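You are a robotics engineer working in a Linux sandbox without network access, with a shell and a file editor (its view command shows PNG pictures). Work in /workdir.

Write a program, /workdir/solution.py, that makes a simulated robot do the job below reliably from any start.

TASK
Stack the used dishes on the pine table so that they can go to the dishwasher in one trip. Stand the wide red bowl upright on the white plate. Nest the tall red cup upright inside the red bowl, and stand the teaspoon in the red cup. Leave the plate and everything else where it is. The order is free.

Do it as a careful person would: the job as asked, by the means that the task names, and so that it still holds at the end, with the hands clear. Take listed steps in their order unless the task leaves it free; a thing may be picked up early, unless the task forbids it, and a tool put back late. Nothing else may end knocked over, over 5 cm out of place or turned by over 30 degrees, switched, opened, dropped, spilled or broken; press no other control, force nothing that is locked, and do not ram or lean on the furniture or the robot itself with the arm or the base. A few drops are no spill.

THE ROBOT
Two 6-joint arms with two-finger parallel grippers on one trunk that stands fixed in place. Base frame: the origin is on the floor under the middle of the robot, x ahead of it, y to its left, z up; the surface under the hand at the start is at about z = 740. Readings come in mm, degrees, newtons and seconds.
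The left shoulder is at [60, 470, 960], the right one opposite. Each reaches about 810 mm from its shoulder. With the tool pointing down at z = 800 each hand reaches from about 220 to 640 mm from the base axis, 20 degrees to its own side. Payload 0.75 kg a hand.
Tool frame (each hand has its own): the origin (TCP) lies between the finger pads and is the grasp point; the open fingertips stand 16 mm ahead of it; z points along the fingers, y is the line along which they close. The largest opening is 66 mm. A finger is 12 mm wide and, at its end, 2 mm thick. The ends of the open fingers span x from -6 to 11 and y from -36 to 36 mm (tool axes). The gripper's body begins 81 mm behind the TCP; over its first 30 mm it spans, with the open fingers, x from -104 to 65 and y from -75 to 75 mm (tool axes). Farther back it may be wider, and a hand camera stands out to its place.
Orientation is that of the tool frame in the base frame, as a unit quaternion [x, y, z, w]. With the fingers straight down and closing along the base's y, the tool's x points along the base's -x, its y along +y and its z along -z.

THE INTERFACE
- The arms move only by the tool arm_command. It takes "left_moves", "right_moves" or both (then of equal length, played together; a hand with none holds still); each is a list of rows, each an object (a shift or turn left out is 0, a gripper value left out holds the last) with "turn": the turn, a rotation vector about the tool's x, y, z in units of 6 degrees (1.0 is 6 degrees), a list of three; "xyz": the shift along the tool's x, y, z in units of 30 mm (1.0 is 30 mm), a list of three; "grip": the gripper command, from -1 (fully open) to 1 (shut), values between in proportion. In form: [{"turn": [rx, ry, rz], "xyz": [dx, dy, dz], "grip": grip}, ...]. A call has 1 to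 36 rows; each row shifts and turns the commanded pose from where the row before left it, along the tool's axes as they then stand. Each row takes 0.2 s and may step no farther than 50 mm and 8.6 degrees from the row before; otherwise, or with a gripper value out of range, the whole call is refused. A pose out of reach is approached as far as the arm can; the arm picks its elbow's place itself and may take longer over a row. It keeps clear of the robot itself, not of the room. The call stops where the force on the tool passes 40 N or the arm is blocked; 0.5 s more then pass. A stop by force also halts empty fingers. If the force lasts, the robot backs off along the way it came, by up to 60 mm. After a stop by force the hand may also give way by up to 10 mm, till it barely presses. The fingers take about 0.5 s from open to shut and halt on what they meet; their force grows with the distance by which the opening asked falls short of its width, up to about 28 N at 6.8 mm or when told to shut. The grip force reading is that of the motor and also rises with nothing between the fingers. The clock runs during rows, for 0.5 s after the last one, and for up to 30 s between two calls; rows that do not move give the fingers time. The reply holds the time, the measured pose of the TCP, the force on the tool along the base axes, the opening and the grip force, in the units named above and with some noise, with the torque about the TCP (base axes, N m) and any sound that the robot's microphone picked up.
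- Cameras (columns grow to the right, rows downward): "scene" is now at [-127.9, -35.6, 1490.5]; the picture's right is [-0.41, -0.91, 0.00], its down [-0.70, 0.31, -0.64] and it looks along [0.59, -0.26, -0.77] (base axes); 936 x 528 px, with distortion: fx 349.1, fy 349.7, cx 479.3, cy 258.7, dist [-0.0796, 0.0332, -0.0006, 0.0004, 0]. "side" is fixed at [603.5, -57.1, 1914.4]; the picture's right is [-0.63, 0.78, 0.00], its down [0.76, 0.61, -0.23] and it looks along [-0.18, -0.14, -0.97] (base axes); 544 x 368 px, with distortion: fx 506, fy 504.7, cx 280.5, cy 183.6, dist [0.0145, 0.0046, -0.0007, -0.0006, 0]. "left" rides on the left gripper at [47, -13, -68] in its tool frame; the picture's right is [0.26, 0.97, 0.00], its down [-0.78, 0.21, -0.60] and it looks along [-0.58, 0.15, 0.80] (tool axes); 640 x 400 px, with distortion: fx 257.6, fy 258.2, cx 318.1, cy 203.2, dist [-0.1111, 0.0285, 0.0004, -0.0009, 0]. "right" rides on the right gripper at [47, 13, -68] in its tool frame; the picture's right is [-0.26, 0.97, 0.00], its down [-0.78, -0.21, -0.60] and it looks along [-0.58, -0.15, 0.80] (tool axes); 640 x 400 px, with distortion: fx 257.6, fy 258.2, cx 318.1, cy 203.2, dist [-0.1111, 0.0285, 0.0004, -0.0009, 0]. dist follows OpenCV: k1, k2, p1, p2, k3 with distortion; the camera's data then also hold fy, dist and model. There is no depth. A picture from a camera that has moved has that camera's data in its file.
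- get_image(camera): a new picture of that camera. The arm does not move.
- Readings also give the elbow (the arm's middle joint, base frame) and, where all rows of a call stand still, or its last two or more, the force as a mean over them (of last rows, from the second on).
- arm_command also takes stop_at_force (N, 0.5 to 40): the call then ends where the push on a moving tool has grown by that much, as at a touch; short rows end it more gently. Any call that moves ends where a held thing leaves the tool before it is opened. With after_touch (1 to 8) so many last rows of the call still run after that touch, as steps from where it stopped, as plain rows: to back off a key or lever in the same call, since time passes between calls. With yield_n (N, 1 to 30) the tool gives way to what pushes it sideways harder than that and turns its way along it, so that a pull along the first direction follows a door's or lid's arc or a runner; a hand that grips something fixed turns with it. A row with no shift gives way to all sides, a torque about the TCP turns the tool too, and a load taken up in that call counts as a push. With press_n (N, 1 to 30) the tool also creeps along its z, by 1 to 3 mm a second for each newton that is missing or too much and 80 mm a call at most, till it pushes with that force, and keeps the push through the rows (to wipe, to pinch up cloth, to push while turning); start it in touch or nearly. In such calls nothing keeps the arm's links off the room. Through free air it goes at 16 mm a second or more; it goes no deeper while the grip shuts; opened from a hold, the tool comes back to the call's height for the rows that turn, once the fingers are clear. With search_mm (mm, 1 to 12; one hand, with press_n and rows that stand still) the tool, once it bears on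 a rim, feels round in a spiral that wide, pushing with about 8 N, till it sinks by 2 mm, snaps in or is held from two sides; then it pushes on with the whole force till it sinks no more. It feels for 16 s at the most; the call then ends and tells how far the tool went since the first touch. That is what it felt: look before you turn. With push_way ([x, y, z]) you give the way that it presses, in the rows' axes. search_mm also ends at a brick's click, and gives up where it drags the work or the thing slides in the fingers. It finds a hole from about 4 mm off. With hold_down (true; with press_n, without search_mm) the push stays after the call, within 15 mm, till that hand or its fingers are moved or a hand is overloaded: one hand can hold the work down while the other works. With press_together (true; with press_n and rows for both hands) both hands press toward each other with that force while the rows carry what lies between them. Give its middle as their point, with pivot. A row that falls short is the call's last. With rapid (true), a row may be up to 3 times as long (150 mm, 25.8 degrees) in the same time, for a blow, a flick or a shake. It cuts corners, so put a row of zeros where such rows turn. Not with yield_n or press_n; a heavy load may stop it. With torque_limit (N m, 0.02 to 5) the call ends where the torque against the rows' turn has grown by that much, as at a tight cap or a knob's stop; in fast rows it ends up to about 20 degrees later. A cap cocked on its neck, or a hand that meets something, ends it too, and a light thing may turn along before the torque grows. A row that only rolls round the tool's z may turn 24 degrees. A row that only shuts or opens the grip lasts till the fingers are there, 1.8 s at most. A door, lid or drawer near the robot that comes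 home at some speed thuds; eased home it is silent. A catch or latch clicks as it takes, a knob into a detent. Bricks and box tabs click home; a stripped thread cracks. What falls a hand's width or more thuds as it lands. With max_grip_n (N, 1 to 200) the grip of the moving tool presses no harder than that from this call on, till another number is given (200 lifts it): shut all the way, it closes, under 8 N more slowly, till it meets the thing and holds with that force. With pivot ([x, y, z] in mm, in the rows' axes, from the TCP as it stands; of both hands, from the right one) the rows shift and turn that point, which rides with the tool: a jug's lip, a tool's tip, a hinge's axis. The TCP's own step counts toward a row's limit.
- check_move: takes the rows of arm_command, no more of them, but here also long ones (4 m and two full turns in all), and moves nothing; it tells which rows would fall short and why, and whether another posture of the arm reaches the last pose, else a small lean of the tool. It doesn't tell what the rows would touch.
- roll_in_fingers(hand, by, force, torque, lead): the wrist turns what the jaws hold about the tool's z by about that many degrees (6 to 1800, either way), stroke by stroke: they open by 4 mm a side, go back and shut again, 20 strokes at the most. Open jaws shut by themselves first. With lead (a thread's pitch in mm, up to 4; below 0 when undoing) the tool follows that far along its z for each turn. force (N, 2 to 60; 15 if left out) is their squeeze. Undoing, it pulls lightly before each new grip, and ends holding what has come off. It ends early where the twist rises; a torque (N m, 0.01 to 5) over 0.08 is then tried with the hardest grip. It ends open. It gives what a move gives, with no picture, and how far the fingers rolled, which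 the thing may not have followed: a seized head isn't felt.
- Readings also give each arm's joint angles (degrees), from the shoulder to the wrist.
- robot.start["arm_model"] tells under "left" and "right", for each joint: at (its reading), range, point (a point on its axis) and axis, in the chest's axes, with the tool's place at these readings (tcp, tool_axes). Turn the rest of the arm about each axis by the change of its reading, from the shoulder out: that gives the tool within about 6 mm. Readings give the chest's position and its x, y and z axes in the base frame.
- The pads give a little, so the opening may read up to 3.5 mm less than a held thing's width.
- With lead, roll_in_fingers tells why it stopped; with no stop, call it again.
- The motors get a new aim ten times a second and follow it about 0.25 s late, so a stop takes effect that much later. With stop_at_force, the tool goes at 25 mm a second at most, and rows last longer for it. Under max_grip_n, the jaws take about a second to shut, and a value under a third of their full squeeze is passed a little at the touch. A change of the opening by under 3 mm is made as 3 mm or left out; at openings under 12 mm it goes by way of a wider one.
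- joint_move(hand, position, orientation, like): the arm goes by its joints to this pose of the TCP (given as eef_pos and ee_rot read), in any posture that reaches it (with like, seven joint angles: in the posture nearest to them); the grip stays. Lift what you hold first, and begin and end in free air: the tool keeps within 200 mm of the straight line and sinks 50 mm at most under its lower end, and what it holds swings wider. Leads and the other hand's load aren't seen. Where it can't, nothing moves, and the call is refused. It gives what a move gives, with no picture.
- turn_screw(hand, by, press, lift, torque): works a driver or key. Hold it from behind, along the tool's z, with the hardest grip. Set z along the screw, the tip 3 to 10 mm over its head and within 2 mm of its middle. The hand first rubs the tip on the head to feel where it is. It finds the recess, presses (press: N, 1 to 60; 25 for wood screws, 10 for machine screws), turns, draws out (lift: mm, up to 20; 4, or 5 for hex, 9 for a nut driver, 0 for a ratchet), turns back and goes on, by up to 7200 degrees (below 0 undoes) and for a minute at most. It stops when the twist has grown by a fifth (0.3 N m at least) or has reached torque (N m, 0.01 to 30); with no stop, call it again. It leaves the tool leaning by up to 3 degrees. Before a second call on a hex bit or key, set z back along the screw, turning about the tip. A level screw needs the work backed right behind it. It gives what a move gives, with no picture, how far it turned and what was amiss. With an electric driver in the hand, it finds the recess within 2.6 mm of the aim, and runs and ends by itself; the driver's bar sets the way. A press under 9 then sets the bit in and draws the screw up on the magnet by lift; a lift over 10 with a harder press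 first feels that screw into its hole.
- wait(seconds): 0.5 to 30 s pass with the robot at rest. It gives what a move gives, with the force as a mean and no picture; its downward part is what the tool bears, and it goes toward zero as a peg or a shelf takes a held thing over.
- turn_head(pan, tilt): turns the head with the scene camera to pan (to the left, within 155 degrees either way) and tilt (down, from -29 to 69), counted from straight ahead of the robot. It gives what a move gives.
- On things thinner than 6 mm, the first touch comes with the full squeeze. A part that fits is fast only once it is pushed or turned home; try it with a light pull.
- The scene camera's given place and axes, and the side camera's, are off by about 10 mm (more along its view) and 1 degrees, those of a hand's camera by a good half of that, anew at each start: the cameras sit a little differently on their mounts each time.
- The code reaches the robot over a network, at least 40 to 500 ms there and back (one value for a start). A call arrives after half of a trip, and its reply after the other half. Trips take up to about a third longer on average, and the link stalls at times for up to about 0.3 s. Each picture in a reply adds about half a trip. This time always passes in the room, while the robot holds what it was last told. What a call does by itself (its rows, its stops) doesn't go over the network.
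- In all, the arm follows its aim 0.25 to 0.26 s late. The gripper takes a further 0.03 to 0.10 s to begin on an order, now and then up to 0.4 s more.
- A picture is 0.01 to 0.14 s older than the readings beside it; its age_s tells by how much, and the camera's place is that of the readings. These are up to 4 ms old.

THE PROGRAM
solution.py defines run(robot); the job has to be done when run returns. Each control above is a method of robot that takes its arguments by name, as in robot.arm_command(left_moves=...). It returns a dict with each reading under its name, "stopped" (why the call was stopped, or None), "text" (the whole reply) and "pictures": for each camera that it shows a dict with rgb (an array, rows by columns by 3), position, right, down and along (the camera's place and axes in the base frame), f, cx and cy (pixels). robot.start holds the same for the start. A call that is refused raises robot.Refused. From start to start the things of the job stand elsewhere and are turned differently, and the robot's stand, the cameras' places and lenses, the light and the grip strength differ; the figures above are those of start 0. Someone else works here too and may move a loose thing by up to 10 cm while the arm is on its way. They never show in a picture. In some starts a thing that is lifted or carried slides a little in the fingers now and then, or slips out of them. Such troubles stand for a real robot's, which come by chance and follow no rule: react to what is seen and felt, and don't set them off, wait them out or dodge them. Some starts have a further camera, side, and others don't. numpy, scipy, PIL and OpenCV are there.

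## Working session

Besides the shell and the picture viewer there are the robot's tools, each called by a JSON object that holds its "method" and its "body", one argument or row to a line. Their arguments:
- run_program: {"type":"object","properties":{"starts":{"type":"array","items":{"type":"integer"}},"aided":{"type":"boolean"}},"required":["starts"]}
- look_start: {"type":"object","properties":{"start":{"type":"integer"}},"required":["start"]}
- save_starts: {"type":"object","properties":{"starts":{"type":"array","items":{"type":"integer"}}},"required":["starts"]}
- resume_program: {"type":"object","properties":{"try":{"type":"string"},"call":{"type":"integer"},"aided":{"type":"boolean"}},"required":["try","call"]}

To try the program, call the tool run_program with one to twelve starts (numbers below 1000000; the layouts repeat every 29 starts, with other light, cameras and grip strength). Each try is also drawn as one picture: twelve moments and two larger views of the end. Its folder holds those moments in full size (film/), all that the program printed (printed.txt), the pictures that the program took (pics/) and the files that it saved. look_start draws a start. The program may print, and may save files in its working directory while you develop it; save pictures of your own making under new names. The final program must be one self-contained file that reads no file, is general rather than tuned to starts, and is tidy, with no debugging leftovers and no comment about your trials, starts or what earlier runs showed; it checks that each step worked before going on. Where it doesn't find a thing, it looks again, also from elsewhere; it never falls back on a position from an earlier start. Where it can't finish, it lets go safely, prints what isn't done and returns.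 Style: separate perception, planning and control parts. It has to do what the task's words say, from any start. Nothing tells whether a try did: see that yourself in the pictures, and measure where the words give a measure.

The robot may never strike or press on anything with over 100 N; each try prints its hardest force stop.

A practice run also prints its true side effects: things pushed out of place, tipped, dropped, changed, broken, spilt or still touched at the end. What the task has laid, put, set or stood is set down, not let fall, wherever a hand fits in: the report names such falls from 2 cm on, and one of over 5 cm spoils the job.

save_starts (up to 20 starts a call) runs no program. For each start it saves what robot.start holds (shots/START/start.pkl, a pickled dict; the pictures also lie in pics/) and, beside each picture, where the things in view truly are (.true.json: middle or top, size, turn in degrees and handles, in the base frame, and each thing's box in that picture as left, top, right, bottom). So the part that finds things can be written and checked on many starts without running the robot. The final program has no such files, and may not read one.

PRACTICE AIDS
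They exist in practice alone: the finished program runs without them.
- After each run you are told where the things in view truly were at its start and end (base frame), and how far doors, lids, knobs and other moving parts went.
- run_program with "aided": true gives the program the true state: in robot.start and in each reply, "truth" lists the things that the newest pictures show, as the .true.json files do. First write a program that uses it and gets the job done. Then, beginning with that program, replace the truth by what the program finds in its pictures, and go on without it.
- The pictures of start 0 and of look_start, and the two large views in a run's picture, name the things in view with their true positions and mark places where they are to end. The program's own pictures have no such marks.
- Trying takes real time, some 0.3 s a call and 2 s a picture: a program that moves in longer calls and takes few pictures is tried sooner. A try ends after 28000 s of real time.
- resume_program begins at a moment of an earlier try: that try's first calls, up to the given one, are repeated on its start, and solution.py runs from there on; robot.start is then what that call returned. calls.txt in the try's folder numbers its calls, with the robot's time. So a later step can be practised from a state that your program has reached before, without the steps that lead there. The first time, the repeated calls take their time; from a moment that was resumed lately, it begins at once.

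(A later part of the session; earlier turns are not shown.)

```bash
cd /workdir; sed -n 25,365p src/p2_perception.py
```

```text
    def _materials(self):
        r, g, b = cv2.GaussianBlur(self.image, (0, 0), 0.7).transpose(2, 0, 1)
        pine = (r > 50) & (g > 0.5 * r) & (g < 0.78 * r) & (b < 0.5 * r)
        level = 110.0
        if pine.sum() > 2000:  # the table top sets the white balance and the exposure
            g = g * 0.65 / np.median(g[pine] / r[pine])
            b = b * 0.34 / np.median(b[pine] / r[pine])
            level = np.median(r[pine])
        green, blue, light = (g + 3) / (r + 4), b / (r + 4), r / level
        pink = ramp((g - b) / np.maximum(r - b, 1), 0.22, 0.1) * ramp(green, 0.75, 0.6) * ramp(light, 0.7, 1)
        red = np.maximum(ramp(green, 0.56, 0.36), pink) * ramp(r - g, 6, 14)
        steel = np.maximum(ramp(blue, 0.4, 0.7), ramp(light, 0.35, 0.15)) * (1 - red)
        return {
            "red": red,
            "tone": np.dstack([np.log(light + 0.1), 2.5 * np.minimum(blue, 1), steel]).astype(np.float32),
            "white": ramp(b / level, 0.55, 1.05) * ramp(blue, 0.6, 0.75) * (1 - red),
            "dark": ramp(light, 0.8, 0.6) * ramp(green, 0.5, 0.6) * ramp(blue, 0.45, 0.6) * ramp(g - np.maximum(r, b), 16, 8),
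            "wood": ramp(green, 0.46, 0.54) * ramp(green, 0.9, 0.82) * ramp(blue, 0.7, 0.55) * (1 - red),
        }

    @property
    def eye(self):
        return self.pose[:3, 3]

    def project(self, points):
        return self.pixels((points - self.eye) @ self.pose[:3, :3])

    def pixels(self, points):
        """Pixels of points in the camera's frame; what lies behind it lands far outside."""
        depth = np.maximum(points[..., 2], 1e-3)
        x, y = np.clip(points[..., 0] / depth, -3, 3), np.clip(points[..., 1] / depth, -3, 3)
        k1, k2, p1, p2, k3 = self.lens
        r2 = np.minimum(x * x + y * y, 4)
        gain = 1 + r2 * (k1 + r2 * (k2 + r2 * k3))
        bent = np.stack([x * gain + 2 * p1 * x * y + p2 * (r2 + 2 * x * x),
                         y * gain + p1 * (r2 + 2 * y * y) + 2 * p2 * x * y], -1)
        return bent * self.focus + self.centre

    def onto_plane(self, pixels, height):
        """Where the rays through the pixels meet a level plane."""
        matrix = np.array([[self.focus[0], 0, self.centre[0]], [0, self.focus[1], self.centre[1]], [0, 0, 1]])
        flat = cv2.undistortPoints(np.asarray(pixels, float).reshape(-1, 1, 2), matrix, self.lens)[:, 0]
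        rays = np.c_[flat, np.ones(len(flat))] @ self.pose[:3, :3].T
        return self.eye + rays * ((height - self.eye[2]) / np.minimum(rays[:, 2:], -1e-3))

    def shows(self, pixels, border=3):
        return ((pixels > border) & (pixels < self.size - 1 - border)).all(-1)

    def mark_robot(self, balls, solids=()):
        """Note which pixels the robot may cover, given as balls and as the corners of convex solids."""
        mask = np.zeros(self.image.shape[:2], np.uint8)
        depths = (balls[:, :3] - self.eye) @ self.pose[:3, 2]
        for pixel, depth, radius in zip(self.project(balls[:, :3]), depths, balls[:, 3]):
            if depth > 1.5 * radius:
                cv2.circle(mask, tuple(pixel.astype(int)), int(self.focus[0] * radius / depth), 1, -1)
        for corners in solids:
            cv2.fillConvexPoly(mask, cv2.convexHull(self.project(corners).astype(np.int32)), 1)
        self.maps["robot"] = np.maximum(self.maps["dark"], cv2.dilate(mask, np.ones((5, 5))))

    def silhouette(self, dish, grow=0):
        """Mask of the pixels that a dish covers."""
        mask = np.zeros(self.image.shape[:2], np.uint8)
        rings = [self.project(carry(dish.pose, circle(r + grow, z, 32)))
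                 for z, r in zip(dish.shape.heights, dish.shape.radii)]
        for pair in zip(rings, rings[1:]):
            cv2.fillConvexPoly(mask, cv2.convexHull(np.round(np.concatenate(pair)).astype(np.int32)), 1)
        return mask


def sample(layer, pixels):
    """Bilinear look-up at pixels of any shape; zero outside the picture."""
    flat = pixels.reshape(-1, 2).astype(np.float32)
    padded = np.zeros((-(-max(len(flat), 1) // 1024) * 1024, 2), np.float32)
    padded[:len(flat)] = flat
    values = cv2.remap(layer, padded.reshape(-1, 1024, 2), None, cv2.INTER_LINEAR)
    return values.reshape((len(padded),) + layer.shape[2:])[:len(flat)].reshape(pixels.shape[:-1] + layer.shape[2:])


def climb(score, start, steps, rounds=3):
    """Maximise score(rows of parameters) on ever finer grids round the start."""
    best, steps = np.array(start, float), np.array(steps, float)
    offsets = grid(*[span(2, 1)] * len(best))
    offsets = offsets[np.argsort(np.abs(offsets).sum(1), kind="stable")]
    for _ in range(rounds):
        trials = best + offsets * steps
        scores = score(trials)
        best, steps = trials[np.argmax(scores)], steps / 2
    return best, scores.max()


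def find_mount(view, tool, opening):
    """How far a hand camera sits from its given place, in its own axes, judged by the fingertips."""
    parts = np.linspace(0.1, 0.9, 12)[:, None]
    points, tangents = [], []
    for sign, k in product((1, -1), (0, 1, 3)):
        a, b = (FINGER_OUTLINE[k:k + 2] + opening / 2 * Y) * [1, sign, 1]
        points.append(a + parts * (b - a))
        tangents.append(0 * parts + 0.1 * sign * unit(b - a))
    points, tangents = np.concatenate(points), np.concatenate(tangents)
    seen, ahead = (carry(inverse(view.given) @ tool, p) for p in (points, points + tangents))
    normals = unit(view.pixels(ahead) - view.pixels(seen))[:, ::-1] * [1, -1]

    def contrast(blur):
        shade = np.log(cv2.GaussianBlur(view.image[..., 0], (0, 0), blur) + 10)

        def score(shifts):
            pixels = view.pixels(seen - shifts[:, None])
            outer, inner = (sample(shade, pixels + sign * 1.5 * blur * normals) for sign in (1, -1))
            return np.tanh((outer - inner) / 0.8).mean(-1)
        return score

    shifts = grid(span(14, 2), span(14, 2), span(22, 2))
    return climb(contrast(1.0), shifts[np.argmax(contrast(2.2)(shifts))], [1, 1, 1], 4)


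# ---- Dishes: a coarse search by colour, then a fit of their outlines -----------------

def hidden(shape, eye, points, hollow=False):
    """Which points a dish hides from the eye, all in the dish's frame."""
    way = points[:, None] + unit(eye - points)[:, None] * (1.5 + 260 * np.linspace(0, 1, 40) ** 2)[:, None]
    level = (way[..., 2] > 0) & (way[..., 2] < shape.height)
    outside = np.hypot(way[..., 0], way[..., 1]) - shape.radius(way[..., 2])
    within = (level & (outside < -0.7)).any(1)
    return within & (level & (outside > -WALL)).any(1) if hollow else within


def outline(shape, eye):
    """Points on a dish's outline and inner floor edge, their tangents, and which are of the floor."""
    points = [circle(shape.rim, shape.height, 90)]
    if shape.colour == "white":
        return points[0], np.cross(Z, points[0]), np.zeros(90, bool)
    points.append(circle(shape.radii[0], 0, 44))
    tangents = [np.cross(Z, ring) for ring in points]
    z = np.arange(2.0, shape.height - 1, 4)
    cosine = (shape.radius(z) + shape.slope(z) * (eye[2] - z)) / max(np.hypot(*eye[:2]), 1e-3)
    z, cosine = z[np.abs(cosine) < 0.97], cosine[np.abs(cosine) < 0.97]
    for sign in (-1, 1):
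        a = np.arctan2(eye[1], eye[0]) + sign * np.arccos(cosine)
        points.append(np.c_[shape.radius(z) * np.cos(a), shape.radius(z) * np.sin(a), z])
        tangents.append(np.c_[shape.slope(z) * np.cos(a), shape.slope(z) * np.sin(a), np.ones(len(z))])
    points, tangents = np.concatenate(points), np.concatenate(tangents)
    keep = ~hidden(shape, eye, points)
    for behind in (8, 25, 90):  # an edge in front of the same dish has too little contrast
        keep &= ~hidden(shape, eye, points + behind * unit(points - eye))
    floor = circle(shape.floor_radius, shape.floor_height, 44)
    floor = floor[~hidden(shape, eye, floor, hollow=True)]
    return (np.r_[points[keep], floor], np.r_[tangents[keep], np.cross(Z, floor)],
            np.arange(keep.sum() + len(floor)) >= keep.sum())


@dataclass
class Edges:
    """Outline points of a dish, with the edge pixels and normals that were found for them."""

    points: np.ndarray
    pixels: np.ndarray
    normals: np.ndarray
    expected: int  # how many outline points were in clear view


def find_edges(view, dish, others, reach):
    """Look for a dish's edges up to reach pixels to both sides of where they should be.

    Most are steps in colour. The floor's edge, and edges in front of a dish of the same colour,
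    are only steps in brightness, and are looked for once the dish is nearly in place.
    """
    points, tangents, floor = outline(dish.shape, dish.local(view.eye))
    world = carry(dish.pose, points)
    twins = np.zeros(view.image.shape[:2], np.float32)
    keep = view.shows(view.project(world))
    for other in others:
        if other.shape is not PLATE:
            keep &= ~hidden(other.shape, other.local(view.eye), other.local(world), hollow=True)
        if other.shape.colour == dish.shape.colour:
            twins = np.maximum(twins, view.silhouette(other, 2))
    faint = floor | (sample(twins, view.project(world)) > 0.5)
    keep &= ~faint | (reach < 4)
    points, tangents, floor, faint = points[keep], tangents[keep], floor[keep], faint[keep]
    pixels = view.project(world[keep])
    along = unit(view.project(carry(dish.pose, points + 0.1 * unit(tangents))) - pixels)
    normals = along[:, ::-1] * [1, -1]
    outward = view.project(carry(dish.pose, points * [1.01, 1.01, 1])) - pixels
    normals *= np.sign(np.sum(normals * outward, 1))[:, None]

    offsets = span(reach + 2.5, 0.5)
    line = pixels[:, None] + normals[:, None] * offsets[:, None]
    colours, member, dark = (sample(layer, line) for layer in
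                             (view.image, view.maps[dish.shape.colour], view.maps["dark"]))
    shade = np.log(colours[..., 0] + 8)
    brighter = np.tanh((shade[:, 8:-2] - shade[:, 2:-8]) / 0.4)
    step = np.select([floor[:, None], faint[:, None]],
                     [brighter, np.abs(brighter) * member[:, 10:] * member[:, :-10]], member[:, :-10] - member[:, 10:])
    best = np.argmax(step - 0.2 * np.abs(offsets[5:-5]) / reach, 1)
    rows, window = np.arange(len(points))[:, None], best[:, None] + np.arange(11)
    near = colours[rows, window]
    profile = np.einsum("ijk,ik->ij", near, near[:, -2:].mean(1) - near[:, :2].mean(1))
    weights = np.maximum(np.diff(profile), 0) ** 2
    offset = offsets[best + 5] + weights @ span(2.25, 0.5) / (weights.sum(1) + 1e-9)
    found = pixels + normals * offset[:, None]
    good = (step[rows[:, 0], best] > 0.5) & view.shows(found)
    good &= faint | (dark[rows, window].max(1) < 0.5) & (sample(twins, found) < 0.5)
    clear = ~faint & (sample(view.maps["robot"], line).max(1) < 0.5)
    return Edges(points[good], found[good], normals[good], int(np.sum(good | clear)))


def evidence(view, shape, others, blur=0.0):
    """Per pixel: 1 where it has the dish's colour, 0 where something may hide it, else -1."""
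    layer = 2 * view.maps[shape.colour] - 1
    layer = np.where(layer < 0, layer * (1 - view.maps["robot"]), layer)
    if shape is PLATE:
        layer *= 1 - view.maps["red"]
    for other in others:
        if other.shape.colour == shape.colour:
            layer *= 1 - view.silhouette(other, 2)
    return cv2.GaussianBlur(layer, (0, 0), blur) if blur else layer


def likeness(view, layer, shape, poses):
    """How well a dish in each of the poses agrees with the evidence; 1 is a full match."""
    def mean(values, points, judge=lambda v: v):
        seen = carry(inverse(view.pose) @ poses, points)
        return judge(sample(values, view.pixels(seen))).mean(-1)

    def strict(v):
        return np.where(v < 0, 2.5 * v, v)

    if shape is not PLATE:
        return mean(layer, shape.skin(0.93), strict)
    face = np.r_[circle(0.93 * shape.rim, shape.height, 32), circle(0.6 * shape.rim, shape.floor_height, 12)]
    halo = circle(1.15 * shape.rim, shape.height, 32)
    return np.minimum(mean(layer, face, strict), 2 * mean(view.maps["wood"], halo)) \
        - 0.5 * mean(view.maps["white"], halo)


class Rig:
    """Estimates where the hands and the cameras truly are, from pictures of the dishes.

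    The state holds the scene camera's twist, and for each arm its joint offsets, the shift
    of its base and the twist of its camera on the mount. It is refined with every good look.
    """

    ARM_SPREAD = [1, 0.8, 1, 2.5, 2.5, 4] + [4] * 3 + [0.6] * 3 + [7] * 3
    SPREAD = np.array([1.2] * 3 + [14] * 3 + ARM_SPREAD * 2)
    VIEW_SPREAD = {"scene": [0.05] * 3 + [0.7] * 3, "left": [0.3] * 3 + [1.5] * 3, "right": [0.3] * 3 + [1.5] * 3}

    def __init__(self, kinematics):
        self.kinematics = kinematics
        self.state = np.zeros(len(self.SPREAD))
        self.information = np.diag(1 / self.SPREAD**2)

    @staticmethod
    def _slots(side):
        first = 6 + 15 * SIDES.index(side)
        return slice(first, first + 6), slice(first + 6, first + 9), slice(first + 9, first + 15)

    def hand_pose(self, side, joints):
        offsets, base, _ = self._slots(side)
        return shift(self.state[base]) @ self.kinematics[side].forward(joints + self.state[offsets])

    def joints_for(self, side, pose):
        offsets, base, _ = self._slots(side)
        return self.kinematics[side].solve(shift(-self.state[base]) @ pose) - self.state[offsets]

    def learn_mount(self, side, displacement):
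        """Take in a direct measurement of a hand camera's shift, given in the camera's axes."""
        rows = np.zeros((3, len(self.state)))
        rows[:, self._slots(side)[2]] = np.c_[[[0, 1.6, 0], [-1.6, 0, 0], [0, 0, 0]], np.eye(3)]
        self.information = self.information + rows.T @ rows
        self.state = self.state + np.linalg.solve(self.information, rows.T @ (displacement - rows @ self.state))

    def place(self, view, state=None):
        """Set a view's camera pose. Returns how its twist depends on the state."""
        state = self.state if state is None else state
        pose, slopes, mount = view.given, np.zeros((6, len(state))), slice(0, 6)
        if view.camera in SIDES:
            arm = self.kinematics[view.camera]
            offsets, base, mount = self._slots(view.camera)
            pose = shift(state[base]) @ arm.forward(view.joints + state[offsets]) \
                @ inverse(arm.forward(view.joints)) @ pose
            slopes[:, offsets] = arm.twists(view.joints + state[offsets], pose[:3, 3])
            slopes[3:, base] = np.eye(3)
        view.pose = pose @ shift(state[mount][3:]) @ spin(state[mount][:3])
        slopes[:, mount] = np.kron(np.eye(2), pose[:3, :3])
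        return slopes

    def aim(self, view, dishes):
        """The turn of a not yet calibrated camera that brings the dishes onto their colours."""
        self.place(view)
        layers = [evidence(view, dish.shape, [], 2.0) for dish in dishes]

        def score(turns):
            back = shift(view.eye) @ spin(-turns) @ shift(-view.eye)
            return sum(likeness(view, layer, dish.shape, back @ dish.pose) for dish, layer in zip(dishes, layers))

        turns = grid(*[span(12, 2)] * 3)
        return climb(score, turns[np.argmax(score(turns) - 0.01 * np.linalg.norm(turns, axis=1))], [1] * 3, 2)[0]

    def fit(self, views, dishes, learn=False, turns=None, reaches=(9, 5, 3, 2, 2)):
        """Fit cameras and dishes to the outlines in all views at once.

        Returns the dishes and, for each, the count of outline points that match and the
        count of those that should.
        """
        known = len(self.state)
        first_dish = known + 6 * len(views)
        spread = np.concatenate([self.VIEW_SPREAD[view.camera] for view in views]
                                + [np.array(dish.doubt)[[2, 2, 2, 0, 0, 1]] for dish in dishes])
        prior = np.diag(np.r_[np.zeros(known), 1 / spread**2])
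        prior[:known, :known] = self.information
        mean = np.r_[self.state, np.zeros(len(spread))]
        guess = mean.copy()
        for i, view_turn in enumerate(turns or []):
            guess[known + 6 * i:known + 6 * i + 3] = view_turn

        def arrange():
            slopes = []
            for i, view in enumerate(views):
                own = slice(known + 6 * i, known + 6 * i + 6)
                slopes.append(np.zeros((6, len(guess))))
                slopes[i][:, :known], slopes[i][:, own] = self.place(view, guess[:known]), np.eye(6)
                view.pose = twist_about(view.eye, guess[own]) @ view.pose
            return slopes, [replace(dish, pose=twist_about(dish.foot, twist) @ dish.pose)
                            for dish, twist in zip(dishes, guess[first_dish:].reshape(-1, 6))]

        slopes, fitted = arrange()
        for reach in reaches:
            matches = {(i, j): find_edges(view, dish, fitted[:j] + fitted[j + 1:], reach)
                       for (i, view), (j, dish) in product(enumerate(views), enumerate(fitted))}
            for _ in range(3):
                normal, pull = prior.copy(), prior @ (mean - guess)
                counts = np.zeros((len(dishes), 2))
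                for (i, j), edges in matches.items():
                    world = carry(fitted[j].pose, edges.points)
                    pixels = views[i].project(world)
                    error = np.sum((pixels - edges.pixels) * edges.normals, 1)
                    gain = np.stack([np.sum((views[i].project(world + 0.1 * axis) - pixels) * edges.normals, 1)
                                     for axis in (X, Y, Z)], 1) / 0.1
                    rows = -np.c_[np.radians(np.cross(world - views[i].eye, gain)), gain] @ slopes[i]
                    rows[:, first_dish + 6 * j:first_dish + 6 * j + 6] = \
                        np.c_[np.radians(np.cross(world - fitted[j].foot, gain)), gain]
                    noise = np.hypot(0.15 * reach, 0.4 * np.linalg.norm(gain, axis=1))
```

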